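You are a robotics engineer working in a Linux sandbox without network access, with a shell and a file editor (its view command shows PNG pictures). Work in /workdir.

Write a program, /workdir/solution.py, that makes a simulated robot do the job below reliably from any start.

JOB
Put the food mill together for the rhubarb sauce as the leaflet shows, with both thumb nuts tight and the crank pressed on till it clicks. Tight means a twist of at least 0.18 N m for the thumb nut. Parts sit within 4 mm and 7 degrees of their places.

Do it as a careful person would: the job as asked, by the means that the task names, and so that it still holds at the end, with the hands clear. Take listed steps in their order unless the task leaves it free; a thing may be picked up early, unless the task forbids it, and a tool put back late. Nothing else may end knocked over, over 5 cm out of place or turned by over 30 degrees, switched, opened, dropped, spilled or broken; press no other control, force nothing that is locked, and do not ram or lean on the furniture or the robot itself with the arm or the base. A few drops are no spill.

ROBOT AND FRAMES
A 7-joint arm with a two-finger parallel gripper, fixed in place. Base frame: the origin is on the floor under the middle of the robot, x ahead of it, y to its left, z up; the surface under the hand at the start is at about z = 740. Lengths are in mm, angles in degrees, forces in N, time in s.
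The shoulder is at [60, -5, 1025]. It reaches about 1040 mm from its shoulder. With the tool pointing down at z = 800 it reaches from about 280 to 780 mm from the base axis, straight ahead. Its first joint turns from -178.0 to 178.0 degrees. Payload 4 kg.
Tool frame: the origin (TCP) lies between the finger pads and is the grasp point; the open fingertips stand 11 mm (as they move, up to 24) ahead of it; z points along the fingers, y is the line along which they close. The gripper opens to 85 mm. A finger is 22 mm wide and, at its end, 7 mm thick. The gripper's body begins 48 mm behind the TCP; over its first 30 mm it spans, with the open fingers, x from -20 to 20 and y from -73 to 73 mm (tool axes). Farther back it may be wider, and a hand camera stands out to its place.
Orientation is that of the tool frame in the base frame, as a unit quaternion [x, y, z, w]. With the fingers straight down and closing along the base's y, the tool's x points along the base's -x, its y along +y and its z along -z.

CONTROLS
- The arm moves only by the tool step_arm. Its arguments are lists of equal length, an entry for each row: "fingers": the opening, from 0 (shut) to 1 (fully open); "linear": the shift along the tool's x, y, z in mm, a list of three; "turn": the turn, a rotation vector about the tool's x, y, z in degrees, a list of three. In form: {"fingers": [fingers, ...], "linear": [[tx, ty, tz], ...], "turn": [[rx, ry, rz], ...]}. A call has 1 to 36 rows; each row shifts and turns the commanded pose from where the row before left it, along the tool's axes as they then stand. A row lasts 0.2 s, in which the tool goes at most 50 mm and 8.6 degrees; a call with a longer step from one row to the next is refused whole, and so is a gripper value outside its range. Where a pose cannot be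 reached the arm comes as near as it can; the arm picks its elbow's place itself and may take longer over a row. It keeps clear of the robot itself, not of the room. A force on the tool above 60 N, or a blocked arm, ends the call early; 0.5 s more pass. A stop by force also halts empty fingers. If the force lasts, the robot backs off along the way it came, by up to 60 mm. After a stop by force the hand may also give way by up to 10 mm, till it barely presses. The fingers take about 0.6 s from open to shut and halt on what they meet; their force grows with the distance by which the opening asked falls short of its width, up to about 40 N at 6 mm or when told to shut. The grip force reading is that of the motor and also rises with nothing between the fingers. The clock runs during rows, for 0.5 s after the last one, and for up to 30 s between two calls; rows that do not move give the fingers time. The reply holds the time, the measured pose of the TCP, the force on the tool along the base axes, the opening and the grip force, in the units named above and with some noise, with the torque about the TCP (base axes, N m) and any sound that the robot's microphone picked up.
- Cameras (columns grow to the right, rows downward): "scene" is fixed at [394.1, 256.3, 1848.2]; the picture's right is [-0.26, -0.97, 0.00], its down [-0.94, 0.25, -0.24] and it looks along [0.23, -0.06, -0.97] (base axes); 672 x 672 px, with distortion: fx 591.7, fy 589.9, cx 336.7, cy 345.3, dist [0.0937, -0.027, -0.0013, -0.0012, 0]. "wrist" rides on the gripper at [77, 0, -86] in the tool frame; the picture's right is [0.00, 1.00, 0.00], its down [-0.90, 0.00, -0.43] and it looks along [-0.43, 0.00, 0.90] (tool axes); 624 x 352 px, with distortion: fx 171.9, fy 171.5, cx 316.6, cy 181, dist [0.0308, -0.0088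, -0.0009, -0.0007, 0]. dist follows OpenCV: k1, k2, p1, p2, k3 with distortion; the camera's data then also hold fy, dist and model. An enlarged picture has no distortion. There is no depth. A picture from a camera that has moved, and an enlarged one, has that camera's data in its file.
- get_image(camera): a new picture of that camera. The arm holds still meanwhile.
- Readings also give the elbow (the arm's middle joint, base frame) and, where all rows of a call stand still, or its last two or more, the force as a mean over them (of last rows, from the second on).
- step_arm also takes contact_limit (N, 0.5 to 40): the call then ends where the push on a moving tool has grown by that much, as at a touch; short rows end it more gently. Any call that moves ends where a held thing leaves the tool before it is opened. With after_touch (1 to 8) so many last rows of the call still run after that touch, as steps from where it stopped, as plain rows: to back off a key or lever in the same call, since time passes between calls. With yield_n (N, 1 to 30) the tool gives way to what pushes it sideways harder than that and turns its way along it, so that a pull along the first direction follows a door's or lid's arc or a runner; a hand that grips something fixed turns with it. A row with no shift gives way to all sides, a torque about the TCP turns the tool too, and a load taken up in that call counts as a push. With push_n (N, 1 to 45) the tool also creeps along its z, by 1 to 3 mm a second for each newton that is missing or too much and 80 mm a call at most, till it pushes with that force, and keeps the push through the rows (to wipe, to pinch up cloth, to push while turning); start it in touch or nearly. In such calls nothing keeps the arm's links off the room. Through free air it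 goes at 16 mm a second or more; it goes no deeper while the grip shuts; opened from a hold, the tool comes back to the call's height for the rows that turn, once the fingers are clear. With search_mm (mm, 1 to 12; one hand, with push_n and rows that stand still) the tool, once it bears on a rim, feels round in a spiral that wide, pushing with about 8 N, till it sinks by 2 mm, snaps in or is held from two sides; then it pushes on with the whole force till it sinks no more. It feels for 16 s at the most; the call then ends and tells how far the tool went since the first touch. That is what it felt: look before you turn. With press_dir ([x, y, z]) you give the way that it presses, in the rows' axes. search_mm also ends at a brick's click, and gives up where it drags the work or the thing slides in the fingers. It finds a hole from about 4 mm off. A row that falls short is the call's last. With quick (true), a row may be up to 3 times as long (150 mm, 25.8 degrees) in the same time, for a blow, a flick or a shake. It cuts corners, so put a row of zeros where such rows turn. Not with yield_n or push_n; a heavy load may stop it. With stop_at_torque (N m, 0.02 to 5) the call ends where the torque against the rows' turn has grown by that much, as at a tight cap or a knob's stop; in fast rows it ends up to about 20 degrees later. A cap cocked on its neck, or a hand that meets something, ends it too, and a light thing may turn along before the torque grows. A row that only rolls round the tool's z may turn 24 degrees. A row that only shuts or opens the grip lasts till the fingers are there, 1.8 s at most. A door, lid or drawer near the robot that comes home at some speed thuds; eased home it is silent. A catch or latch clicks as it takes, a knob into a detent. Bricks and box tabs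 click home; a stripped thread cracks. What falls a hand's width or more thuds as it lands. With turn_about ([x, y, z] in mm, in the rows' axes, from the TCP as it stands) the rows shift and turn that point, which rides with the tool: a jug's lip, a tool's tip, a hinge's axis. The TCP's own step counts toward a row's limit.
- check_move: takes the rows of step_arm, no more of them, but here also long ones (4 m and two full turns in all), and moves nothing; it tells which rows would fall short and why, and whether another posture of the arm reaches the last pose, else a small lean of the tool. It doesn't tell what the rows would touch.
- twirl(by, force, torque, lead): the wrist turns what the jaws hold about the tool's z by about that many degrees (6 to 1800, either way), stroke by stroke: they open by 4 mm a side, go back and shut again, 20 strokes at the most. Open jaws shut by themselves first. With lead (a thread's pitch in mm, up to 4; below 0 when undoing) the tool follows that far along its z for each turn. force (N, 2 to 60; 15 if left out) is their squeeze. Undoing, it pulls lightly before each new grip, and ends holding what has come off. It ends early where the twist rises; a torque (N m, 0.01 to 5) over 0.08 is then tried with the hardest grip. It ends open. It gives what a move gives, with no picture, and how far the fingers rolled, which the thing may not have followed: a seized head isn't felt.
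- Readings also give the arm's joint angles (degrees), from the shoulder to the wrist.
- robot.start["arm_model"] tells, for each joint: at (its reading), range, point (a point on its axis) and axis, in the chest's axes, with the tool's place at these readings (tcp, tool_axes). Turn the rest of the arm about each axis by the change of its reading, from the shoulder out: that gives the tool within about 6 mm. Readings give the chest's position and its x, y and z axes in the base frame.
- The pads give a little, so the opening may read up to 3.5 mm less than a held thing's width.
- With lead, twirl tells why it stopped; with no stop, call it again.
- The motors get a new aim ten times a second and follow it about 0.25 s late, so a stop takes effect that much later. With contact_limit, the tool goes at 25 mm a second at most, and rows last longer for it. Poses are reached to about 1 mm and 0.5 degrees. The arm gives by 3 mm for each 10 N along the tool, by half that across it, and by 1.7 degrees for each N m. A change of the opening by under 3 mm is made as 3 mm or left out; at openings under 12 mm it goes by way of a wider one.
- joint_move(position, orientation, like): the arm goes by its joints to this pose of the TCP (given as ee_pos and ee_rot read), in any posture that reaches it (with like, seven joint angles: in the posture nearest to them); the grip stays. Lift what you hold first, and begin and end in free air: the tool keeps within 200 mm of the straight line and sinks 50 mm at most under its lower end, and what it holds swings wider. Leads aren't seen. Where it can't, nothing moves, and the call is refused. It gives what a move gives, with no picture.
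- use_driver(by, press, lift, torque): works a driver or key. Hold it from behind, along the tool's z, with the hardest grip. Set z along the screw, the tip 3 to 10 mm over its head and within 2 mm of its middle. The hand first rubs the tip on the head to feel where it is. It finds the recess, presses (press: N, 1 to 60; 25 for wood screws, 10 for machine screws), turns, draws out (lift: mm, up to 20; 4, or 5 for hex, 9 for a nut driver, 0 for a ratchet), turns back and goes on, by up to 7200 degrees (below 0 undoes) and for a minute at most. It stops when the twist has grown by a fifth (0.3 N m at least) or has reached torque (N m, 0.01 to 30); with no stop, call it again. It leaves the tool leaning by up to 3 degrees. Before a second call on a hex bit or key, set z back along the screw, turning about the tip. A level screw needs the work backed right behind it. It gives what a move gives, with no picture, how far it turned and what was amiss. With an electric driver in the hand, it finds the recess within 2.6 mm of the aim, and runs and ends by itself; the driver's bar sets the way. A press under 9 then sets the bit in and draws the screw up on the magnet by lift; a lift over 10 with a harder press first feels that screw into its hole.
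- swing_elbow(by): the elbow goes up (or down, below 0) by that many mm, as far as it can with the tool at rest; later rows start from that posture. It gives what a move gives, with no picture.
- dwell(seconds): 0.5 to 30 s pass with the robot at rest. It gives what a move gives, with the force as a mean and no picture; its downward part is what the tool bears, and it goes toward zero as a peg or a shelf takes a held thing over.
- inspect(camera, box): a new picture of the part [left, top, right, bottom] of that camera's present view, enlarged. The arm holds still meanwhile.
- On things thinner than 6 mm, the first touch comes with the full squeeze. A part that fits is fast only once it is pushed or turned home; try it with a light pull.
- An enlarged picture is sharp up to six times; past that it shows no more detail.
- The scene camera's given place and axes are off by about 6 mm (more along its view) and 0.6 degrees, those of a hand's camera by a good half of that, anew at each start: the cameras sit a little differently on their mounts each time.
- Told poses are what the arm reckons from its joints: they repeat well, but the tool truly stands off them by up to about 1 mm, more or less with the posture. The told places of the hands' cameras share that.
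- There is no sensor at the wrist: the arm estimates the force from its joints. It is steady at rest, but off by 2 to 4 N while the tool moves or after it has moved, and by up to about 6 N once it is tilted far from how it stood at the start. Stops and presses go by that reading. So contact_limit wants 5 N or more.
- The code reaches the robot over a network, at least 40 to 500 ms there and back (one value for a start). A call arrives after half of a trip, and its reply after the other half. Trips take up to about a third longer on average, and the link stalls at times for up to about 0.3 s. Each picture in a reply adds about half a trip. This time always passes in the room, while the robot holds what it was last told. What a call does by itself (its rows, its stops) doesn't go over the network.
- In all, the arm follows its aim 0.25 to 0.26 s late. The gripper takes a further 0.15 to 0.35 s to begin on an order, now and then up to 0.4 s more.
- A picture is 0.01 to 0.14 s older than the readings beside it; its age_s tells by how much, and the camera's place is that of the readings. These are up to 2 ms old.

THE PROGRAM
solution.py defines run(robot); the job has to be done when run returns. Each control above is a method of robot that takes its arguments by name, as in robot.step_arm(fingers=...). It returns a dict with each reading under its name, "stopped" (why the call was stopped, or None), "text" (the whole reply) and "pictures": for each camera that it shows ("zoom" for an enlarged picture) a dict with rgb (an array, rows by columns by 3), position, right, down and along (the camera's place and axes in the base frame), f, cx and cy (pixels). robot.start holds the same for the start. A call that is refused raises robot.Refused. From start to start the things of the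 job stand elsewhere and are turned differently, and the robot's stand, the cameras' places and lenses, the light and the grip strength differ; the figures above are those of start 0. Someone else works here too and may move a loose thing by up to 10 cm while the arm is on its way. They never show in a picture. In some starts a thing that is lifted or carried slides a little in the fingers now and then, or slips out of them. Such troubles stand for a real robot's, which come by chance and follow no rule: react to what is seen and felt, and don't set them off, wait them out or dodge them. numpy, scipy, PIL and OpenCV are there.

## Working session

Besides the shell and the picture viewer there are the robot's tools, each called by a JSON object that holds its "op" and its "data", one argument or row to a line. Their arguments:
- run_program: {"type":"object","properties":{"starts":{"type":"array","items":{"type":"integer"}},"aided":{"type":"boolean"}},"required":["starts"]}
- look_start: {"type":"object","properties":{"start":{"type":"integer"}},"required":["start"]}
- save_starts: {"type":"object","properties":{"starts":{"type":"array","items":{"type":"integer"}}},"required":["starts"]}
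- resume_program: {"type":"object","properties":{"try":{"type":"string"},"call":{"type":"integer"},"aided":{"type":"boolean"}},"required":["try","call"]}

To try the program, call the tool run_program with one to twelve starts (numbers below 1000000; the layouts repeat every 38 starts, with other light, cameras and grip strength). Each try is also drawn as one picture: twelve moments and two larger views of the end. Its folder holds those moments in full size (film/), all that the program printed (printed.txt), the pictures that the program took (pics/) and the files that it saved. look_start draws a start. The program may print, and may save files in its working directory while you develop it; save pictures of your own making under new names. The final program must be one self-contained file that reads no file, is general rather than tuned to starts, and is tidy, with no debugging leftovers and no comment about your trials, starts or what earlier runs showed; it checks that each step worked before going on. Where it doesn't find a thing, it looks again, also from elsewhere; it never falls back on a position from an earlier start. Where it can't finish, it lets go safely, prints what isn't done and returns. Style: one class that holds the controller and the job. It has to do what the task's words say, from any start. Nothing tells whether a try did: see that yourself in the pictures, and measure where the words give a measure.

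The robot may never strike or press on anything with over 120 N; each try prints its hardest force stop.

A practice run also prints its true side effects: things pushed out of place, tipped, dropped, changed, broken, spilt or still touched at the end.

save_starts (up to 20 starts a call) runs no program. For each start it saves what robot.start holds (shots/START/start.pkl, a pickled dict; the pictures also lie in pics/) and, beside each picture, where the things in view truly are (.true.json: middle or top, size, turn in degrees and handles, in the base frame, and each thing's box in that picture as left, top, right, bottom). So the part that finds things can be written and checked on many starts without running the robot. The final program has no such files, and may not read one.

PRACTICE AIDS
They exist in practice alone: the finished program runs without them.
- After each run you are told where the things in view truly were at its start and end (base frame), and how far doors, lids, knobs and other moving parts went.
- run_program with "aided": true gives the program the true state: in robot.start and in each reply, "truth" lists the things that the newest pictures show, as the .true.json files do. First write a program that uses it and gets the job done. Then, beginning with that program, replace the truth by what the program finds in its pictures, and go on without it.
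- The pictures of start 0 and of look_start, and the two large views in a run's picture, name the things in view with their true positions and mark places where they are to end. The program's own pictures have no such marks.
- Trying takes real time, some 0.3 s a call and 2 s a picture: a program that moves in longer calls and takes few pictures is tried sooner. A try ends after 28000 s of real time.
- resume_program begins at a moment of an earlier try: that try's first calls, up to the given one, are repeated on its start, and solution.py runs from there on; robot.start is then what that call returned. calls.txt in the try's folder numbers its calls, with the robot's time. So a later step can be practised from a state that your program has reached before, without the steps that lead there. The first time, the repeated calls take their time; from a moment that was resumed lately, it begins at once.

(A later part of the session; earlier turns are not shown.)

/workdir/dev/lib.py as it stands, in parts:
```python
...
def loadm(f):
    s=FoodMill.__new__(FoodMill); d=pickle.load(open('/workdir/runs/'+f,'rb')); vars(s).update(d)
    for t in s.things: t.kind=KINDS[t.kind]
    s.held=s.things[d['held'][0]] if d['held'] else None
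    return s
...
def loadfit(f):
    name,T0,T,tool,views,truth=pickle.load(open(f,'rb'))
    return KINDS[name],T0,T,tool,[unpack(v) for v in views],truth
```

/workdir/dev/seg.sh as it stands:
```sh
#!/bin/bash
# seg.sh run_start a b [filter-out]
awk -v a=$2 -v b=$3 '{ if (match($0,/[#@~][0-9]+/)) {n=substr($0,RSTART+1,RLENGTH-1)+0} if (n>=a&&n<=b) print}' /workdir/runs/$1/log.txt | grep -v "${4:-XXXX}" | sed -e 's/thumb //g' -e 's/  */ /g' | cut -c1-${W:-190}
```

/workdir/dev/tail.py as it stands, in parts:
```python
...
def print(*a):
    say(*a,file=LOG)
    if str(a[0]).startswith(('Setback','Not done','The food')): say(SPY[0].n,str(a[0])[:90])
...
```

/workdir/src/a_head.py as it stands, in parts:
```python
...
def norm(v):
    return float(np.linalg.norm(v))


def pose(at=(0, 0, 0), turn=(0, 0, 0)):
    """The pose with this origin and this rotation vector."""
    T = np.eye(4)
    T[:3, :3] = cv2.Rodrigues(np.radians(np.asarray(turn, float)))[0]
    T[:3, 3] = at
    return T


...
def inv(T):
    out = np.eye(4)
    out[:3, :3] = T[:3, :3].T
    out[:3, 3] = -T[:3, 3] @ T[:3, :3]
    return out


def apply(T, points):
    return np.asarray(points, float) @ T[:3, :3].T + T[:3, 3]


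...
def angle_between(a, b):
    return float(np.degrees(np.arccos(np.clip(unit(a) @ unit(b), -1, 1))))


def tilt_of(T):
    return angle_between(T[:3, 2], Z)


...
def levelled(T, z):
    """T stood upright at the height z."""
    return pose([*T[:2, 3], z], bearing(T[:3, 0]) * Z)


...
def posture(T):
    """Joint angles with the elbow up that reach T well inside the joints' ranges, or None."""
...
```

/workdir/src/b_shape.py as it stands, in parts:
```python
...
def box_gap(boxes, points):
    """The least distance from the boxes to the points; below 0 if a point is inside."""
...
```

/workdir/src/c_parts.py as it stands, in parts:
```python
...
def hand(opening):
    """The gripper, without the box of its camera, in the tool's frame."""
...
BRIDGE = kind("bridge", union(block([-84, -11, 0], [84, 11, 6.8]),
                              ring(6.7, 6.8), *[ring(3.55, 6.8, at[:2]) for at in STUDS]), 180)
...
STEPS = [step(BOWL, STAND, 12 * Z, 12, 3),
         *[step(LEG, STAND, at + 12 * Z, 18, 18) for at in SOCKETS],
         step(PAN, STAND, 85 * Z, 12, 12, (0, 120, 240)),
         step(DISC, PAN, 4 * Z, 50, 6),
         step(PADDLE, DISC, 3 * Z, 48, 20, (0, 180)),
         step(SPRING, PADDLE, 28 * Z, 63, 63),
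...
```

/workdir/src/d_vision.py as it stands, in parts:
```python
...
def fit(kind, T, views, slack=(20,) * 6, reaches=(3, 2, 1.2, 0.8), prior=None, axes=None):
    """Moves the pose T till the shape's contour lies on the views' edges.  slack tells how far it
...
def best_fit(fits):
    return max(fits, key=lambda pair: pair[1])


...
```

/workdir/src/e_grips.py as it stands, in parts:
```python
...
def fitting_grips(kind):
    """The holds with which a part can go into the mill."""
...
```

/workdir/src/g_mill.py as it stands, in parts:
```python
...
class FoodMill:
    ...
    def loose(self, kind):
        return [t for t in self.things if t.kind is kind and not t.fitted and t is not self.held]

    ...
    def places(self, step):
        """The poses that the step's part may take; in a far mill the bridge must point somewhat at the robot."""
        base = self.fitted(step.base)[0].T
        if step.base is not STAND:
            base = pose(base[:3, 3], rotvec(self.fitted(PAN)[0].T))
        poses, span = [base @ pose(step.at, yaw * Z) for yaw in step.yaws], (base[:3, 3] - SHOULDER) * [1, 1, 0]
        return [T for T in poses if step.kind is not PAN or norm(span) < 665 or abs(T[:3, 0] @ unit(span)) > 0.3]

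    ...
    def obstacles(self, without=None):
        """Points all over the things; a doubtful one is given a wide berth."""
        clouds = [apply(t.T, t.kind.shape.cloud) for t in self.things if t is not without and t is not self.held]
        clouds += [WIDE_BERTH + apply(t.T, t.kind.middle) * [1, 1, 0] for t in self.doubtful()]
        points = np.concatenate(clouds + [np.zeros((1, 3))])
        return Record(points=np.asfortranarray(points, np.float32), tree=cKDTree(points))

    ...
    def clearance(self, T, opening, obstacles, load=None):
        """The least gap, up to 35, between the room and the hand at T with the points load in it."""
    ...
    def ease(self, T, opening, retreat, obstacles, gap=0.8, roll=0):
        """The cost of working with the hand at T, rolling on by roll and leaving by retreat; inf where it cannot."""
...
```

```bash
cd /workdir && for r in 021 023; do echo "== $r"; sed -n '/^def EXP/,$p' runs/${r}_start45/solution.py | head -30; cut -c1-230 runs/${r}_start45/printed.txt | head -40; done
```

```text
== 021
def EXP(s,over,off):
    for d in ((0,0),(0,1),(0,-1),(0,1.6),(0,-1.6),(0,2.2),(0,-2.2),(1,0),(-1,0),(1.6,0),(-1.6,0),(2.2,0),(-2.2,0)):
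        P=lambda h: over(h)@pose([*d,0])
        s.glide(P(4),10); out=[]
        for h in (2,1,0,-1):
            s.glide(P(h),5); out.append(f"{off()} {s.reply['contact_force'][2]}")
        say(d,*out,nut_truth(s))
        s.glide(P(4),10)
(0, 0) [0.1 0.1 2.5] 0.1 [ 0.1 -0.   1.5] 0.5 [0.3 0.6 1.1] 1.6 [ 0.3  0.3 -1.3] 0.0 ([593.0, 183.0, 902.0], 1)
(0, 1) [0.1 0.9 2.4] -0.7 [0.1 1.2 1.1] -0.4 [0.1 1.2 1.1] 1.6 [0.1 1.4 1. ] 3.5 ([594.0, 183.0, 904.0], 1)
(0, -1) [-0.5 -0.7  2.1] 0.7 [-0.6 -0.9  0.6] -0.2 [-0.5 -0.8  0.5] 0.8 [-0.5 -0.8  0.5] 3.1 ([592.0, 182.0, 903.0], 0)
(0, 1.6) [0.4 1.5 2.2] 1.0 [0.3 1.3 1.5] 1.4 [0.3 1.3 1.4] 3.0 [0.3 1.5 1.4] 5.0 ([594.0, 184.0, 904.0], 0)
(0, -1.6) [-0.7 -1.3  2.3] -1.1 [-0.6 -1.4  1.2] -0.7 [-0.3 -1.5  0.5] 0.0 [-0.3 -1.5  0.5] 1.8 ([592.0, 182.0, 903.0], 0)
(0, 2.2) [-0.2  2.1  2.2] 0.6 [-0.1  2.2  1.5] 0.6 [-0.1  2.3  1.4] 2.7 [-0.1  2.5  1.4] 4.4 ([595.0, 184.0, 904.0], 0)
(0, -2.2) [-0.5 -2.3  2.2] -0.3 [ 0.1 -2.1  1.2] -1.4 [ 0.1 -1.8  1.1] 0.7 [ 0.2 -1.7  1. ] 3.0 ([594.0, 177.0, 904.0], 0)
(1, 0) [0.6 0.4 2.2] -0.1 [0.7 0.4 1.8] 1.8 [0.7 0.8 1.7] 3.8 [0.7 0.4 2. ] 5.3 ([595.0, 178.0, 904.0], 0)
(-1, 0) [-0.7 -0.3  1.9] -0.1 [-0.6 -0.2  1.7] 1.4 [-0.6  0.1  1.6] 2.9 [-0.6  0.1  1.6] 2.7 ([596.0, 177.0, 904.0], 0)
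(1.6, 0) [1.7 0.1 2.3] -2.5 [1.7 0.1 1.9] -0.6 [1.8 0.2 1.8] 0.5 [1.5 0.2 1.8] 3.5 ([595.0, 179.0, 904.0], 0)
(-1.6, 0) [-1.9 -0.4  1.9] -1.3 [-1.9 -0.2  1.9] 0.8 [-1.9 -0.1  1.8] 3.0 [-1.9  0.5  1.7] 4.1 ([597.0, 176.0, 904.0], 0)
(2.2, 0) [ 1.8 -0.1  2.1] -0.3 [1.8 0.  1.8] 1.4 [1.8 0.4 1.7] 3.7 [1.8 0.4 1.7] 3.7 ([595.0, 179.0, 904.0], 0)
(-2.2, 0) [-2.4 -0.1  2.2] -0.1 [-2.4  0.1  2.1] 1.4 [-2.5  0.3  2. ] 3.7 [-2.5  0.5  1.8] 4.8 ([597.0, 176.0, 904.0], 0)
== 023
def EXP(s,over,off):
    for d in ((0,-0.4),(0,2),(0,-0.4)):
        P=lambda h: over(h)@pose([*d,0])
        s.glide(P(4),10); say(d)
        for h in (2,1.3,.6,0,-.7,-1.4,-2,-3,-4,-2,0,2,4):
            s.glide(P(h),5); say(h,off(),s.reply['contact_force'],s.reply['ft_torque'][:2],s.opening,nut_truth(s))
(0, -0.4)
2 [-0.6 -1.   1.3] [2.0, 2.8, -0.1] [-0.17, 0.38] 25.6 n[592,182,906]t0 b[527,147,886]t0
1.3 [-0.3 -0.7  0.7] [1.7, 1.6, 0.2] [0.01, 0.32] 25.6 n[592,182,905]t0 b[527,147,886]t0
0.6 [-0.3 -0.7  0.9] [1.6, 1.6, 0.3] [0.0, 0.33] 25.6 n[592,182,905]t0 b[527,147,886]t0
0 [-0.4 -0.9 -0.8] [1.2, 1.7, -0.4] [-0.05, 0.27] 25.6 n[592,182,903]t0 b[527,147,886]t0
-0.7 [-0.3 -0.8 -0.8] [0.9, 1.8, 0.2] [-0.07, 0.27] 25.6 n[592,182,903]t0 b[527,147,886]t0
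-1.4 [-0.3 -0.8 -0.9] [1.0, 1.8, 2.5] [-0.06, 0.3] 25.6 n[592,182,903]t0 b[527,147,886]t0
-2 [-0.3 -0.9 -0.9] [1.1, 2.0, 3.2] [-0.09, 0.29] 25.6 n[592,182,903]t0 b[527,147,886]t0
-3 [-0.3 -0.8 -0.9] [1.0, 1.9, 4.7] [-0.08, 0.31] 25.6 n[592,182,903]t0 b[527,147,886]t0
-4 [-0.3 -0.5 -1. ] [1.0, 1.7, 6.2] [-0.09, 0.38] 25.6 n[592,182,903]t0 b[528,147,886]t0
-2 [-0.3 -0.6 -0.9] [1.0, 1.7, 3.4] [-0.07, 0.29] 25.6 n[592,182,903]t0 b[527,147,886]t0
0 [-0.3 -1.  -0.8] [1.2, 2.1, -1.0] [-0.09, 0.24] 25.6 n[592,182,903]t0 b[527,147,886]t0
2 [ 0.1 -0.3  3.4] [0.7, 2.6, 0.6] [-0.21, 0.14] 25.6 n[593,182,908]t0 b[527,147,886]t0
4 [-0.1 -0.5  3.7] [-0.1, 2.1, 0.2] [-0.16, -0.02] 25.6 n[592,182,908]t0 b[527,147,886]t0
(0, 2)
2 [-0.1  2.   1.3] [0.0, 1.0, -0.3] [-0.04, 0.11] 25.6 n[594,184,906]t0 b[527,147,886]t0
1.3 [-0.1  2.2  1.6] [0.2, 1.0, -0.3] [-0.05, 0.13] 25.6 n[595,184,906]t0 b[527,147,886]t0
0.6 [0.2 2.2 0.5] [0.2, 1.1, -0.2] [-0.09, 0.11] 25.6 n[594,184,905]t0 b[527,147,886]t0
0 [0.2 2.3 0.1] [0.0, 1.0, 1.4] [-0.07, 0.09] 25.6 n[595,184,904]t0 b[527,147,886]t0
-0.7 [0.2 2.3 0.1] [0.2, 1.0, 1.9] [-0.06, 0.11] 25.6 n[595,184,904]t0 b[527,147,886]t0
-1.4 [0.2 2.6 0.1] [-0.1, 0.9, 4.3] [-0.06, 0.1] 25.6 n[595,184,904]t0 b[527,147,886]t0
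-2 [0.2 2.6 0.1] [0.0, 0.8, 4.2] [-0.05, 0.11] 25.6 n[595,184,904]t0 b[527,147,886]t0
-3 [-0.   2.2 -0. ] [0.3, 1.3, 5.7] [-0.05, 0.13] 25.6 n[595,183,904]t0 b[527,147,886]t0
-4 [0.1 2.9 0.2] [-0.2, 1.3, 6.5] [-0.08, 0.12] 25.6 n[595,184,904]t0 b[528,147,887]t0
-2 [-0.3  2.   0.3] [0.6, 1.1, 3.8] [-0.01, 0.2] 25.6 n[595,183,904]t0 b[527,147,886]t0
0 [-0.3  1.8  0.3] [1.0, 1.5, 0.8] [-0.06, 0.24] 25.6 n[594,183,904]t0 b[527,147,886]t0
2 [-0.2  1.9  1.7] [0.7, 0.2, -0.9] [0.08, 0.26] 25.6 n[594,183,906]t0 b[527,147,886]t0
4 [-0.1  1.8  4.3] [0.8, 1.0, -1.0] [-0.03, 0.29] 25.6 n[594,183,909]t0 b[527,147,886]t0
(0, -0.4)
2 [ 0.3 -0.6  1.4] [0.5, 1.5, -1.5] [-0.11, 0.22] 25.6 n[592,182,906]t0 b[527,147,886]t0
1.3 [ 0.2 -0.3  1.7] [0.6, 1.5, -1.5] [-0.11, 0.24] 25.6 n[592,182,906]t0 b[527,147,886]t0
0.6 [ 0.2 -0.4  0.5] [0.5, 1.5, -0.9] [-0.1, 0.26] 25.6 n[592,182,905]t0 b[527,147,886]t0
0 [ 0.  -0.8 -0.3] [-0.1, 0.9, -3.2] [-0.05, 0.08] 25.6 n[592,182,904]t0 b[527,147,886]t0
-0.7 [-0.1 -0.6 -0.8] [-1.3, 1.4, 0.0] [-0.02, 0.08] 25.6 n[592,182,903]t0 b[527,147,886]t0
-1.4 [-0.1 -0.6 -0.8] [-1.2, 1.5, -0.1] [-0.03, 0.1] 25.6 n[592,182,903]t0 b[527,147,886]t0
-2 [-0.1 -0.5 -0.9] [-1.2, 1.7, 2.1] [-0.06, 0.1] 25.6 n[592,182,903]t0 b[527,147,886]t0
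-3 [-0.2 -0.4 -0.9] [-1.2, 1.8, 4.1] [-0.08, 0.12] 25.6 n[592,182,903]t0 b[527,147,886]t0
-4 [-0.1 -0.  -0.9] [-1.3, 1.5, 5.3] [-0.07, 0.12] 25.6 n[593,183,903]t0 b[527,147,886]t0
-2 [-0.2 -0.4 -0.9] [-0.8, 1.9, 2.5] [-0.13, 0.12] 25.6 n[592,182,903]t0 b[527,147,886]t0
0 [-0.2 -1.  -0.5] [-0.2, 1.9, -0.6] [-0.14, 0.2] 25.6 n[592,182,904]t0 b[527,147,886]t0
```

```bash
cd /workdir && cat > /tmp/m1.py <<'EOF'
exec(open('/workdir/dev/lib.py').read())
rows=[]
for f in sorted(glob.glob('runs/02[05]_start*/v/*_mill.pkl')):
    kind,T0,T,tool,views,truth=loadfit(f)
    if kind is not BRIDGE or len(views)!=1: continue
    tr=[t for t in truth if 'bridge' in t['name']]
    if not tr: continue
    c=np.array(tr[0]['centre']); r=[]
    for slack in ((5,5,.01,.001,.001,3),(5,5,1,.001,.001,3),(2,2,.3,.001,.001,3),(5,5,1,.5,.5,3)):
        P,sh=best_fit(fit(kind,T0,views,slack,re) for re in ((5,3,2,1.2,.8),(1.5,1,.8)))
        r.append([*(apply(P,kind.middle)-c),sh])
    ang=angle_between(views[0].T[:3,3]-c,Z); r=np.array(r); rows.append(r)
    if np.linalg.norm(r[:,:2],axis=1).max()>2.2: print(f[5:-9],round(ang),*[x.round(1) for x in r[:,:3]],r[:,3].round(2),tr[0]['tilt'])
R=np.array(rows); e=np.linalg.norm(R[...,:2],axis=2); print(len(R),'mean',e.mean(0),'p90',np.percentile(e,90,axis=0),'z',R[...,2].mean(0),R[...,2].std(0),'share',R[...,3].mean(0))
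EOF
python /tmp/m1.py | sed -e 's/  */ /g'
```

```text
020_start57/v/0662 62 [ 2.3 -0.3 0. ] [ 1.4 -0. 0.9] [ 2.7 -0.7 0.1] [ 1.7 -0.5 1.1] [0.9 0.91 0.89 0.92] 0
025_start76/v/0508 32 [-3.2 -0.8 -1.4] [-3.2 -0.8 -1.6] [-3.1 -0.8 -1.4] [-3.2 -0.8 -1.6] [0.75 0.75 0.74 0.75] 1
025_start79/v/0492 42 [-2.1 -1.3 -1.6] [-0.6 -0.6 -0.5] [-0.7 -0.9 -1. ] [-0.6 -0.9 -1.1] [0.83 0.89 0.85 0.89] 0
025_start81/v/0484 37 [-0.2 -2.8 -1.8] [ 0. -0.7 -0.2] [-0.3 -1.3 -1.1] [-0.2 -0.7 -0.5] [0.86 0.9 0.85 0.9 ] 0
025_start81/v/0622 71 [-2.1 3.9 -1.8] [-0.8 1.5 -0.2] [-1.8 3.3 -1.4] [-0.9 2. -0.2] [0.89 0.89 0.89 0.9 ] 0
025_start81/v/0649 77 [-2.7 5.4 -2.8] [-1.9 3.2 -1.8] [-2.3 4.3 -2.3] [-1.8 1.9 -3.1] [0.87 0.88 0.88 0.89] 0
025_start81/v/0666 53 [ 3.6 -1.7 -1.8] [ 0.6 -0.3 -0.1] [ 2.5 -0.9 -1.2] [ 1.3 -0.1 -0.7] [0.78 0.82 0.81 0.83] 0
025_start81/v/0697 62 [ 4.3 -0.4 -1.8] [ 1.3 0.8 -0.7] [ 2.9 0.3 -1.4] [ 0.9 1.1 -0.9] [0.82 0.79 0.79 0.72] 0
025_start81/v/0799 24 [-2.8 5.5 -2.8] [-2.4 4.4 -1.7] [-2.8 5.5 -2.7] [-2.2 3.8 -1.5] [0.75 0.75 0.75 0.74] 1
025_start83/v/0584 26 [ 2.3 -1.1 -1.5] [0.4 1.6 1.4] [ 2.2 -0.8 -1.3] [0.1 1.3 0.6] [0.72 0.78 0.72 0.79] 1
025_start84/v/0584 45 [-0.8 -2. -1.5] [-0.8 -2. -1.5] [-0.8 -2. -1.5] [-0.8 -2.1 -1.6] [0.7 0.7 0.7 0.72] 0
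100 mean [1.22 0.97 1.11 1.01] p90 [2.17 1.56 2.02 1.9 ] z [-0.9 -0.5 -0.77 -0.63] [0.72 0.76 0.7 0.78] share [0.83 0.84 0.83 0.84]
```

```bash
cd /workdir && cat > dev/helix.py <<'EOF'
import re,glob,sys
for f in sorted(glob.glob(f'runs/{sys.argv[1]}_start*/log.txt')):
    seq=[];prev=None
    for l in open(f):
        m=re.match(r'  #(\d+) (\w+) t\d+ p\[(.*?)\] F\[(.*?)\]',l)
        if not m: continue
        z,F=float(m[3].split(',')[2]),float(m[4].split(',')[2])
        if m[2]=='catch_stud':
            if not seq: seq=[prev]
            seq.append((z,F))
        else:
            if seq: print(f[14:-8],m[1],' '.join(f'{a-seq[-1][0]:.1f}/{b-seq[0][1]:.0f}' for a,b in seq).replace('-0.0','0').replace('0.0','0').replace('/-0','/0'),'|',m[2][:5],f'{z-seq[-1][0]:.1f}/{F-seq[0][1]:.0f}')
            seq=[];prev=(z,F)
EOF
python dev/helix.py 025; W=170 dev/seg.sh 025_start81 800 803
```

```text
76 509 5.2/0 4.9/-1 3.8/-1 3.0/-2 3.0/-3 1.8/-3 1.0/-2 0.9/-2 0.9/1 0.6/2 0.3/3 0.3/3 0/2 | twist 0.1/2
76 735 4.6/0 3.6/0 3.1/0 0.5/-4 1.4/-1 0.1/-1 0/0 0/3 0/5 0/5 -0.1/7 0/6 | twist -0.2/5
77 486 4.1/0 3.0/0 2.6/0 2.0/0 0.2/1 0.3/2 0.2/2 0.2/3 0.1/4 0/7 0/8 0/8 | rise 27.5/-1
77 517 4.1/0 3.6/-1 2.0/0 1.5/-2 0.8/-1 0.3/3 0.2/3 0.2/3 0.2/4 0.1/6 0.1/8 0/8 | twist -0.4/4
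77 675 3.0/0 2.7/0 2.0/0 1.2/-1 0.2/-1 0.1/2 0.1/4 0.1/5 0/6 0/5 0/6 | twist -0.3/5
78 528 5.1/0 4.8/-2 3.2/-2 2.3/-2 1.2/-3 0.4/-2 0.5/-2 0.3/1 0.3/2 0.2/3 0.1/4 0/7 0/6 | twist -0.4/5
78 692 5.3/0 4.2/-1 4.2/-2 2.5/-2 1.7/-2 0.6/-1 0.3/-2 0.2/1 0.1/1 0.1/2 0/4 0/6 0/5 | twist -0.3/4
79 493 3.9/0 2.9/0 2.4/0 1.0/-1 0.8/-1 0.5/3 0.4/4 0.3/5 0.3/6 0.2/7 0/7 | twist -0.2/6
80 473 3.8/0 3.1/0 1.1/-1 0.7/2 0.4/4 0.3/4 0.5/5 0.4/10 0.3/9 0/9 | twist -0.2/10
80 629 4.5/0 3.5/-1 2.9/-2 1.0/-4 0.7/-1 0.6/0 0.4/2 0.2/4 0.1/6 0/8 0/7 0/6 | twist -0.2/8
81 485 4.9/0 4.5/0 3.2/1 2.3/0 1.0/0 0.6/0 0.4/0 0.2/2 0.1/5 0.1/6 0/8 0/10 0/10 | twist -0.2/8
81 650 3.0/0 2.2/-1 2.3/-2 0.9/0 1.4/0 0.4/-1 0.5/0 0.1/2 0/2 0/2 | rise 30.9/-2
81 698 3.1/0 3.1/0 2.3/-1 1.7/0 -0.3/-4 0.1/1 0.1/2 0.1/4 0/6 0/6 | rise 30.0/-0
81 765 1.7/0 0.6/-1 0.4/-1 0.2/0 0.2/2 0.1/4 0/5 0/5 | rise 30.4/-2
81 800 6.3/0 5.7/1 4.4/0 4.1/1 3.3/-1 2.6/0 1.6/0 0.7/1 0.7/4 0.5/4 0.5/5 0.7/6 0.7/7 0/7 | twist 0.9/10
81 870 4.4/0 3.1/0 3.0/1 1.4/-2 1.0/0 0.8/1 0.1/2 -0.1/3 -0.1/4 -0.1/4 0/4 | twist -0.3/4
82 493 3.6/0 3.4/-2 2.6/-1 1.5/1 1.1/0 0.7/-2 0.5/0 0.3/4 0/3 0/2 0/2 | twist -0.2/4
82 647 5.2/0 4.5/-1 3.8/-2 2.5/1 1.3/-2 0.4/-4 0.4/-1 0.2/1 0.2/4 0.2/6 0.2/8 0.1/9 0/8 | twist -0.2/8
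83 585 7.0/0 6.5/-1 4.9/0 4.2/-1 3.9/-1 2.8/-1 1.0/-2 0.7/-2 0.5/1 0.5/3 0.5/4 0.4/6 0.3/7 0.2/9 0.2/10 0/10 | twist -0.1/8
83 733 6.4/0 5.1/1 5.1/1 4.0/1 3.1/0 1.9/0 0.9/-2 0.6/1 0.4/3 0.4/5 0.4/6 0.1/8 0.1/7 0/9 0/9 | twist -0.3/10
84 585 4.9/0 4.0/-1 2.9/-1 2.6/-1 1.9/-2 0.1/-3 0.2/-2 0.1/2 0/2 0/3 0/4 0/4 | twist -0.4/3
84 740 3.9/0 2.6/1 2.7/0 2.2/-1 1.7/-1 1.1/1 0.7/-2 0.3/0 -0.1/1 -0.2/3 -0.2/3 0/3 | twist -0.6/4
86 507 7.2/0 7.0/0 6.3/0 5.6/-1 4.7/-1 3.7/-1 2.8/-1 2.9/-1 0.8/-4 1.4/-1 0.4/0 0.3/1 0.3/1 0.2/3 0.2/4 0/4 | rise 28.8/-1
86 537 3.5/0 3.7/0 2.5/0 0.4/-2 0.6/-2 0.4/0 0.5/0 0.1/2 0.1/3 0.1/4 0/4 | twist 0.3/4
86 731 3.5/0 2.7/-2 2.2/-1 0.3/-2 0.4/0 0.3/2 0.2/4 0.2/3 0.2/4 0.1/6 0/6 | twist 0.0/6
87 493 5.4/0 4.5/-1 3.6/0 3.1/0 2.4/-1 0.5/-2 0.3/0 0.1/2 0.1/4 0/6 0/6 0/7 0/7 | twist -0.2/6
87 647 2.8/0 2.4/-1 1.4/-1 1.1/-2 0.3/-1 0.3/1 0.1/2 0.1/4 0/4 | twist -0.9/3
 #800 twist t1304 p[561.1,82.9,924.3] F[-1.9,-2.7,9.0] w23.7 g30.0 q[59,37,40,103,-154,-42,82]
 #801 set_fingers t1305 p[561.1,82.7,924.1] F[-2.4,-2.1,0.2] w36.8 g0.0 q[59,37,40,103,-154,-42,82]
 #802 twist t1308 p[556.5,60.8,919.8] F[-2.8,-3.0,0.2] w36.8 g0.0 q[26,28,49,124,-88,50,122]
 #803 rise t1310 p[557.3,60.4,952.7] F[-1.0,-2.3,-0.5] w36.8 g0.1 q[28,24,51,121,-80,49,114]
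```

```bash
cd /workdir && W=190 dev/seg.sh 025_start86 400 440 "  #"; W=190 dev/seg.sh 025_start85 250 300 "swing\|rise"; W=190 dev/seg.sh 025_start85 505 560 "swing\|rise"; grep -n "Setback" -B6 runs/025_start83/log.txt runs/025_start84/log.txt | grep "hand vs\|hold " | cut -c1-200
```

```text
@406 measure pan share 0.75 at [703.1 202.2 861.1] tilt 0.0 yaw 44.9 moved [0.3 0. ] err [-0.2 0.6 0.1] ttilt 0 tyaw 45
@406 measure paddle share 0.93 at [703.7 201.5 877.8] tilt 0.0 yaw 44.7 moved [0.1 0. ] err [-0.3 0.5 0.8] ttilt 0 tyaw -136
@412 measure bridge share 0.97 at [775.1 -68.1 759.2] tilt 1.5 yaw 91.5 moved [0.8 1.8] err [ 0.1 -0.1 0.2] ttilt 0 tyaw -89
Setback: no way to take hold of the bridge
== begin 8 bridge call 413 rt 1154 cpu 64
@421 measure pan share 0.76 at [703.2 202.4 861.1] tilt 0.0 yaw 44.9 moved [0.2 0. ] err [-0.1 0.7 0.1] ttilt 0 tyaw 45
@421 measure paddle share 0.92 at [703.8 201.7 877.8] tilt 0.0 yaw 44.7 moved [0. 0.] err [-0.2 0.7 0.8] ttilt 0 tyaw -136
@427 measure bridge share 0.97 at [775.1 -68. 759.2] tilt 1.2 yaw 91.5 moved [0.1 0.3] err [0.1 0. 0.2] ttilt 0 tyaw -89
@433 pre bridge share 0.96 at [775.4 -67.8 759.2] tilt 0.0 yaw 91.5 moved [0.3 0. ] err [0.4 0.2 0.2] ttilt 0 tyaw -89
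@435 hold bridge share 0.88 at [775.2 -67.9 791.1] tilt 0.2 yaw 91.7 moved [0.5 0.2] err [0.2 0.1 0.1] ttilt 0 tyaw -89
 in hand vs plan [-0.21 -0.09 0. 0.28 -0.2 -0.34] pitch 5 bite 1.8 lean 5
@255 measure stand share 0.74 at [515.9 93.7 754.9] tilt 0.0 yaw 82.2 moved [0.3 0.2] err [-0.1 -0.3 -0.1] ttilt 0 tyaw 83
@261 measure pan share 0.80 at [595.5 448.9 784. ] tilt 0.1 yaw -166.6 moved [1.6 0.1] err [ 0.6 -0.8 0. ] ttilt 0 tyaw -167
 #262 set_fingers t456 p[519.6,471.0,948.7] F[0.0,0.0,-1.0] w16.4 g0.1 q[45,55,-2,37,2,88,-6]
 ~265 truth new maple syrup jar [833.0, 757.0, 768.0] -90.0 0
 #266 reach_for t463 p[535.4,467.4,800.7] F[0.6,-0.3,0.4] w16.4 g0.1 q[55,57,1,66,28,52,3] cont=9
 #267 set_fingers t465 p[535.0,467.5,800.8] F[0.3,-0.5,0.3] w3.6 g36.3 q[56,57,2,66,28,52,2]
@267 pre pan share 0.72 at [595.3 448.6 784. ] tilt 0.0 yaw -166.6 moved [0.4 0. ] err [ 0.3 -1.1 0. ] ttilt 0 tyaw -167
 ~269 truth new mill pan [602.0, 440.0, 790.0] -166.0 9
@269 hold pan share 0.34 at [597. 447.9 799.4] tilt 2.0 yaw -166.4 moved [16.5 1.8] err [-2.9 -0.9 9.1] ttilt 9 tyaw -166
 in hand vs plan [-0.8 0.03 -0.34 -0.14 0.18 0.23] pitch 0 bite 14 lean 24
 ~275 truth new mill pan [429.0, 419.0, 791.0] 141.0 10
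@275 hold pan share 0.24 at [429.5 424.9 801.7] tilt 7.5 yaw 136.4 moved [18.3 8.2] err [-5.6 -0.7 11.7] ttilt 10 tyaw 141
 in hand vs plan [-0.8 0.03 -0.34 -0.14 0.18 0.23] pitch 0 bite 14 lean 24
 #276 set_down t483 p[411.2,488.5,817.2] F[-0.1,0.1,-0.9] w3.2 g35.8 q[64,66,2,42,16,89,-45] cont=7 stopped in row 13: the force on the tool changed by as much as was ask
 #277 set_fingers t485 p[411.1,488.6,817.3] F[0.3,-0.1,-0.8] w14.8 g0.1 q[64,66,2,42,16,89,-45]
 #278 let_go t486 p[404.5,506.0,858.3] F[-0.2,0.1,-0.3] w14.8 g0.0 q[64,66,2,34,15,97,-44]
Setback: the pan did not sit in the fingers as it should
== begin 4 pan call 279 rt 713 cpu 48
 ~283 truth new mill pan [430.0, 416.0, 784.0] 140.0 0
@286 measure stand share 0.72 at [515.6 94.1 754.8] tilt 0.0 yaw 82.5 moved [0.5 0.3] err [-0.4 0.1 -0.2] ttilt 0 tyaw 83
@292 measure pan share 0.82 at [435.4 422.1 783.7] tilt 0.3 yaw 140.2 moved [19. 0.5] err [-0.4 -0.9 -0.3] ttilt 0 tyaw 140
 #293 set_fingers t516 p[441.0,508.2,966.4] F[1.0,0.8,-0.5] w14.8 g0.0 q[53,50,0,43,0,87,-94]
 #298 reach_for t528 p[373.3,432.5,800.3] F[0.3,0.7,-2.2] w14.8 g0.0 q[68,44,1,96,37,40,-16] cont=9
 #299 set_fingers t529 p[372.9,432.8,800.9] F[0.9,1.3,-1.6] w3.6 g36.0 q[68,44,1,96,37,40,-16]
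@299 pre pan share 0.76 at [435.9 422. 783.7] tilt 0.0 yaw 140.2 moved [0.5 0. ] err [ 0.1 -0.9 -0.3] ttilt 0 tyaw 140
 ~506 truth new mill spring [405.0, 447.0, 759.0] 63.0 180
@509 measure spring share 0.85 at [405.9 446.7 758.8] tilt 0.9 yaw 67.4 moved [1. 1.2] err [ 0.9 -0.3 -0.2] ttilt 180 tyaw 63
 #510 set_fingers t876 p[439.5,393.2,854.7] F[0.3,0.1,-1.3] w30.0 g0.1 q[42,35,-4,99,1,32,142]
 #514 reach_for t888 p[405.8,446.3,777.2] F[-0.5,-0.2,-0.9] w30.0 g0.1 q[52,51,0,80,0,49,15] cont=9
 #515 set_fingers t889 p[405.9,446.9,777.0] F[-0.5,-0.7,-1.0] w18.5 g39.9 q[52,51,0,80,0,49,15]
@515 pre spring share 0.78 at [406.1 446.3 758.8] tilt 0.0 yaw -22.6 moved [0.4 0. ] err [ 1.1 -0.7 -0.2] ttilt 180 tyaw 63
@517 hold spring share 0.56 at [405.4 446.7 791.1] tilt 0.6 yaw -22.6 moved [0.3 0. ] err [ 0.4 -0.3 -0.9] ttilt 180 tyaw 65
 in hand vs plan [ 0.15 -0.08 -0. 0.32 -0.07 -0.04] pitch 0 bite 8 lean 0
@525 mill pan share 0.75 at [515.7 93.7 861.1] tilt 0.0 yaw 82.9 moved [0.2 0.2] err [-0.2 -0.2 0.1] ttilt 0 tyaw 83
@526 hold spring share 0.44 at [516.1 92.8 944.2] tilt 0.2 yaw 172.8 moved [7.8 0. ] err [ 0.1 -1.2 5.2] ttilt 180 tyaw -97
 in hand vs plan [ 0.15 -0.08 -0. 0.32 -0.07 -0.04] pitch 0 bite 8 lean 0
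@533 hold spring share 0.44 at [405.5 446. 784.5] tilt 0.2 yaw 0.1 moved [9. 0.] err [0.5 1. 3.5] ttilt 180 tyaw 90
 in hand vs plan [ 0.15 -0.08 -0. 0.32 -0.07 -0.04] pitch 0 bite 8 lean 0
 #534 set_down t927 p[405.8,445.5,789.8] F[0.5,-0.1,-1.0] w18.5 g39.7 q[52,50,0,80,1,50,38] cont=7 stopped in row 16: the force on the tool changed by as much as was ask
 #535 set_fingers t929 p[405.8,445.6,789.8] F[0.6,0.0,-1.5] w30.4 g0.1 q[52,50,0,80,1,50,38]
Setback: the spring did not sit in the fingers as it should
== begin 7 spring call 537 rt 1363 cpu 81
@546 measure pan share 0.78 at [515.5 93.6 861.1] tilt 0.0 yaw 82.6 moved [0.1 0. ] err [-0.5 -0.3 0.1] ttilt 0 tyaw 83
@546 measure paddle share 0.93 at [516.2 92.6 877.5] tilt 0.0 yaw 82.3 moved [0.1 0. ] err [ 0.2 -0.4 0.5] ttilt 0 tyaw 82
@553 measure spring share 0.80 at [406.1 445. 758.6] tilt 1.4 yaw -2.4 moved [13.1 1.6] err [ 0.1 0. -0.4] ttilt 180 tyaw 90
 #554 set_fingers t959 p[434.2,430.4,874.1] F[1.5,0.3,-2.6] w30.4 g0.2 q[46,36,-3,93,1,37,137]
 #558 reach_for t974 p[404.7,444.8,776.2] F[0.8,0.1,-1.5] w30.4 g0.0 q[52,51,0,80,-1,49,-54] cont=9
 #559 set_fingers t976 p[404.9,444.9,776.7] F[0.9,0.0,-1.3] w19.2 g39.1 q[52,50,0,80,-1,49,-54]
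@559 pre spring share 0.79 at [405.5 444.8 758.6] tilt 0.0 yaw -92.4 moved [0.6 0. ] err [-0.5 -0.2 -0.4] ttilt 180 tyaw 90
runs/025_start83/log.txt-281-@382 hold spring share 0.61 at [ 551.2 -161.1  791.4] tilt 0.0 yaw -88.1 moved [0.1 0. ]  err [ 0.2 -0.1  0.4] ttilt 0 tyaw 85
runs/025_start83/log.txt-282-   in hand vs plan [ 0.28  0.02 -0.67 -0.11 -0.01  0.06] pitch 0 bite 8 lean 0
runs/025_start84/log.txt-192-@293 hold pan share 0.60 at [756.3 455.9 815.9] tilt 0.5 yaw 155.1 moved [0.8 0.6]  err [-0.5 -0.3  1. ] ttilt 1 tyaw 155
runs/025_start84/log.txt-193-   in hand vs plan [ 0.3   0.42 -0.99  0.03 -0.61 -0.08] pitch 0 bite 14 lean 24
```

```bash
cd /workdir && cat > /tmp/br.py <<'EOF'
exec(open('/workdir/dev/lib.py').read())
s=loadm('025_start86/state_413.pkl'); s.shunned=[]; part=s.loose(BRIDGE)[0]; st=STEPS[8]; ob=s.obstacles(part)
print(tilt_of(part.T),[(t.kind.name,t.T[:3,3].round()) for t in s.things if not t.fitted])
for P in (part.T,levelled(part.T,part.T[2,3])):
 for g in fitting_grips(BRIDGE):
  if abs(g.pitch)<=10:
    T=P@g.G; gr=hand(round(g.width+6))
    print(g.pitch,g.bite,round(box_gap(gr.boxes,apply(inv(g.G),BRIDGE.shape.cloud)),1),posture(T) is not None,posture(T@pose(-45*Z)) is not None,round(s.clearance(T,35,ob),1),round(s.ease(T,35,-45*T[:3,2],ob,1.2)-0,1),'|',[(round(s.clearance(G@g.G,34,ob),1),round(s.ease(G@g.G,34,61*Z,ob),1)) for G in s.places(st)])
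 break
EOF
python /tmp/br.py | sed -e 's/np.float64//g'
```

```text
1.5223157484898702 [('leaflet', array([882., 219., 739.])), ('parts board', array([655., -71., 740.])), ('pan board', array([653., 505., 740.])), ('crank', array([612.,  44., 755.])), ('thumb nut', array([673.,  49., 750.])), ('thumb nut', array([ 584., -203.,  750.])), ('bridge', array([775., -68., 756.]))]
-10 7 2.5 True False 3.1 inf | [(6.7, inf), (6.7, (9.3))]
-10 5 2.5 True False 4.9 inf | [(6.8, inf), (6.8, (9.3))]
-10 1.8 3.0 True False 7.9 inf | [(8.0, inf), (8.0, (9.3))]
-5 7 2.5 True False 3.8 inf | [(6.7, inf), (6.7, (8.6))]
-5 5 2.5 True False 5.7 inf | [(6.8, inf), (6.8, (8.6))]
-5 1.8 3.0 True False 8.9 inf | [(8.0, inf), (8.0, (8.6))]
0 7 2.6 False False 4.6 inf | [(6.7, (13.3)), (6.7, (21.8))]
0 5 2.6 False False 6.6 inf | [(6.8, (14.0)), (6.8, (22.5))]
0 1.8 3.0 False False 9.8 inf | [(8.0, (15.1)), (8.0, (23.6))]
5 7 2.5 False False 3.7 inf | [(6.7, (0.4)), (6.7, inf)]
5 5 2.5 False False 5.7 inf | [(6.8, (0.4)), (6.8, inf)]
5 1.8 3.0 False False 8.9 inf | [(8.0, (0.4)), (8.0, inf)]
10 7 2.5 False False 3.1 inf | [(6.7, (1.7)), (6.7, inf)]
10 5 2.5 False False 4.9 inf | [(6.8, (1.7)), (6.8, inf)]
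10 1.8 3.0 False False 7.9 inf | [(8.0, (1.7)), (8.0, inf)]
-10 7 2.5 False False 3.1 inf | [(6.7, (9.3)), (6.7, inf)]
-10 5 2.5 False False 4.9 inf | [(6.8, (9.3)), (6.8, inf)]
-10 1.8 3.0 False False 7.9 inf | [(8.0, (9.3)), (8.0, inf)]
-5 7 2.5 False False 3.7 inf | [(6.7, (8.6)), (6.7, inf)]
-5 5 2.5 False False 5.7 inf | [(6.8, (8.6)), (6.8, inf)]
-5 1.8 3.0 False False 8.9 inf | [(8.0, (8.6)), (8.0, inf)]
0 7 2.6 False False 4.6 inf | [(6.7, (21.8)), (6.7, (13.3))]
0 5 2.6 False False 6.6 inf | [(6.8, (22.5)), (6.8, (14.0))]
0 1.8 3.0 False False 9.8 inf | [(8.0, (23.6)), (8.0, (15.1))]
5 7 2.5 True False 3.8 inf | [(6.7, inf), (6.7, (0.4))]
5 5 2.5 True False 5.7 inf | [(6.8, inf), (6.8, (0.4))]
5 1.8 3.0 True False 8.9 inf | [(8.0, inf), (8.0, (0.4))]
10 7 2.5 True False 3.1 inf | [(6.7, inf), (6.7, (1.7))]
10 5 2.5 True False 4.9 inf | [(6.8, inf), (6.8, (1.7))]
10 1.8 3.0 True False 7.9 inf | [(8.0, inf), (8.0, (1.7))]
```

```bash
cd /workdir && cat > dev/shares.py <<'EOF'
import re,glob,sys,collections,numpy as np
D=collections.defaultdict(list)
for r in sys.argv[1:]:
  for f in sorted(glob.glob(f'runs/{r}_start*/log.txt')):
    for l in open(f):
        m=re.match(r'@(\d+) (\w+) (.*?) share ([\d.]+) .* err \[(.*?)\]',l)
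        if m:
            e=np.linalg.norm([float(x) for x in m[5].split()])
            D[m[2],m[3]].append((float(m[4]),e,f[14:-8]+'@'+m[1]))
for k in sorted(D):
    g=sorted(x for x in D[k] if x[1]<4); b=sorted((x for x in D[k] if x[1]>=4),reverse=True)
    print(*k,len(g),'good min',*[f'{x[0]}({x[2]})' for x in g[:3]],'| bad',len(b),*[f'{x[0]}/{x[1]:.0f}({x[2]})' for x in b[:3]])
EOF
python dev/shares.py 020 025
```

```text
hold bowl 48 good min 0.77(56@91) 0.81(77@95) 0.81(55@97) | bad 0
hold bridge 46 good min 0.7(50@482) 0.73(51@436) 0.74(79@426) | bad 2 0.81/5(76@442) 0.71/6(38@440)
hold crank 87 good min 0.65(52@879) 0.66(52@788) 0.67(52@782) | bad 6 0.81/4(53@784) 0.76/6(38@843) 0.75/5(86@893)
hold leg 146 good min 0.75(79@136) 0.76(83@218) 0.76(54@183) | bad 2 0.71/5(55@289) 0.47/13(45@140)
hold paddle 49 good min 0.71(81@340) 0.75(52@346) 0.8(77@330) | bad 0
hold pan 49 good min 0.53(81@253) 0.54(83@268) 0.56(84@340) | bad 2 0.34/10(85@269) 0.24/13(85@275)
hold sieve disc 48 good min 0.66(84@390) 0.67(77@288) 0.73(85@341) | bad 0
hold spring 61 good min 0.44(85@533) 0.5(83@458) 0.54(56@435) | bad 3 0.58/5(78@379) 0.49/5(78@391) 0.44/5(85@526)
hold thumb nut 136 good min 0.67(76@638) 0.7(81@648) 0.71(76@671) | bad 0
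measure bowl 49 good min 0.92(84@130) 0.92(84@85) 0.93(56@111) | bad 1 0.26/97(84@103)
measure bridge 149 good min 0.67(52@892) 0.67(55@910) 0.68(52@828) | bad 0
measure crank 85 good min 0.69(52@899) 0.7(55@946) 0.72(44@840) | bad 1 0.28/56(38@804)
measure leg 149 good min 0.72(55@281) 0.77(45@229) 0.81(84@170) | bad 1 0.38/48(55@254)
measure paddle 205 good min 0.79(52@892) 0.81(52@454) 0.85(83@690) | bad 0
measure pan 158 good min 0.71(55@441) 0.71(55@488) 0.71(79@326) | bad 0
measure sieve disc 49 good min 0.81(84@401) 0.84(83@320) 0.85(56@312) | bad 0
measure spring 60 good min 0.54(83@422) 0.56(54@522) 0.58(86@398) | bad 2 0.0/108(44@410) 0.0/85(57@390)
measure stand 153 good min 0.67(84@326) 0.67(84@279) 0.67(83@242) | bad 0
measure thumb nut 145 good min 0.78(81@731) 0.78(76@662) 0.78(38@606) | bad 43 0.77/225(85@863) 0.67/519(85@879) 0.65/549(85@967)
mill bridge 95 good min 0.44(80@628) 0.57(78@691) 0.57(86@536) | bad 5 0.89/5(81@622) 0.87/7(81@649) 0.82/5(81@697)
mill pan 97 good min 0.65(81@381) 0.65(81@424) 0.66(84@474) | bad 0
mill stand 120 good min 0.58(81@252) 0.58(77@256) 0.59(79@266) | bad 0
pre bowl 24 good min 0.78(57@97) 0.87(84@136) 0.91(52@92) | bad 0
pre bridge 24 good min 0.91(79@424) 0.92(84@508) 0.93(45@594) | bad 0
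pre crank 48 good min 0.63(51@792) 0.64(55@952) 0.64(83@910) | bad 0
pre leg 75 good min 0.62(45@237) 0.72(55@287) 0.74(84@253) | bad 0
pre paddle 25 good min 0.88(80@323) 0.89(87@334) 0.89(79@339) | bad 0
pre pan 28 good min 0.64(84@338) 0.64(54@248) 0.65(84@291) | bad 0
pre sieve disc 25 good min 0.92(56@287) 0.93(81@285) 0.93(86@288) | bad 0
pre spring 33 good min 0.55(54@462) 0.61(78@377) 0.62(83@380) | bad 1 0.75/4(54@492)
pre thumb nut 52 good min 0.73(38@613) 0.76(76@636) 0.77(81@612) | bad 0
take bowl 0 good min | bad 1 0.06/82(84@89)
take crank 0 good min | bad 1 0.06/59(38@787)
take spring 0 good min | bad 2 0.0/89(44@394) 0.0/71(57@375)
take thumb nut 0 good min | bad 1 0.05/71(55@731)
```

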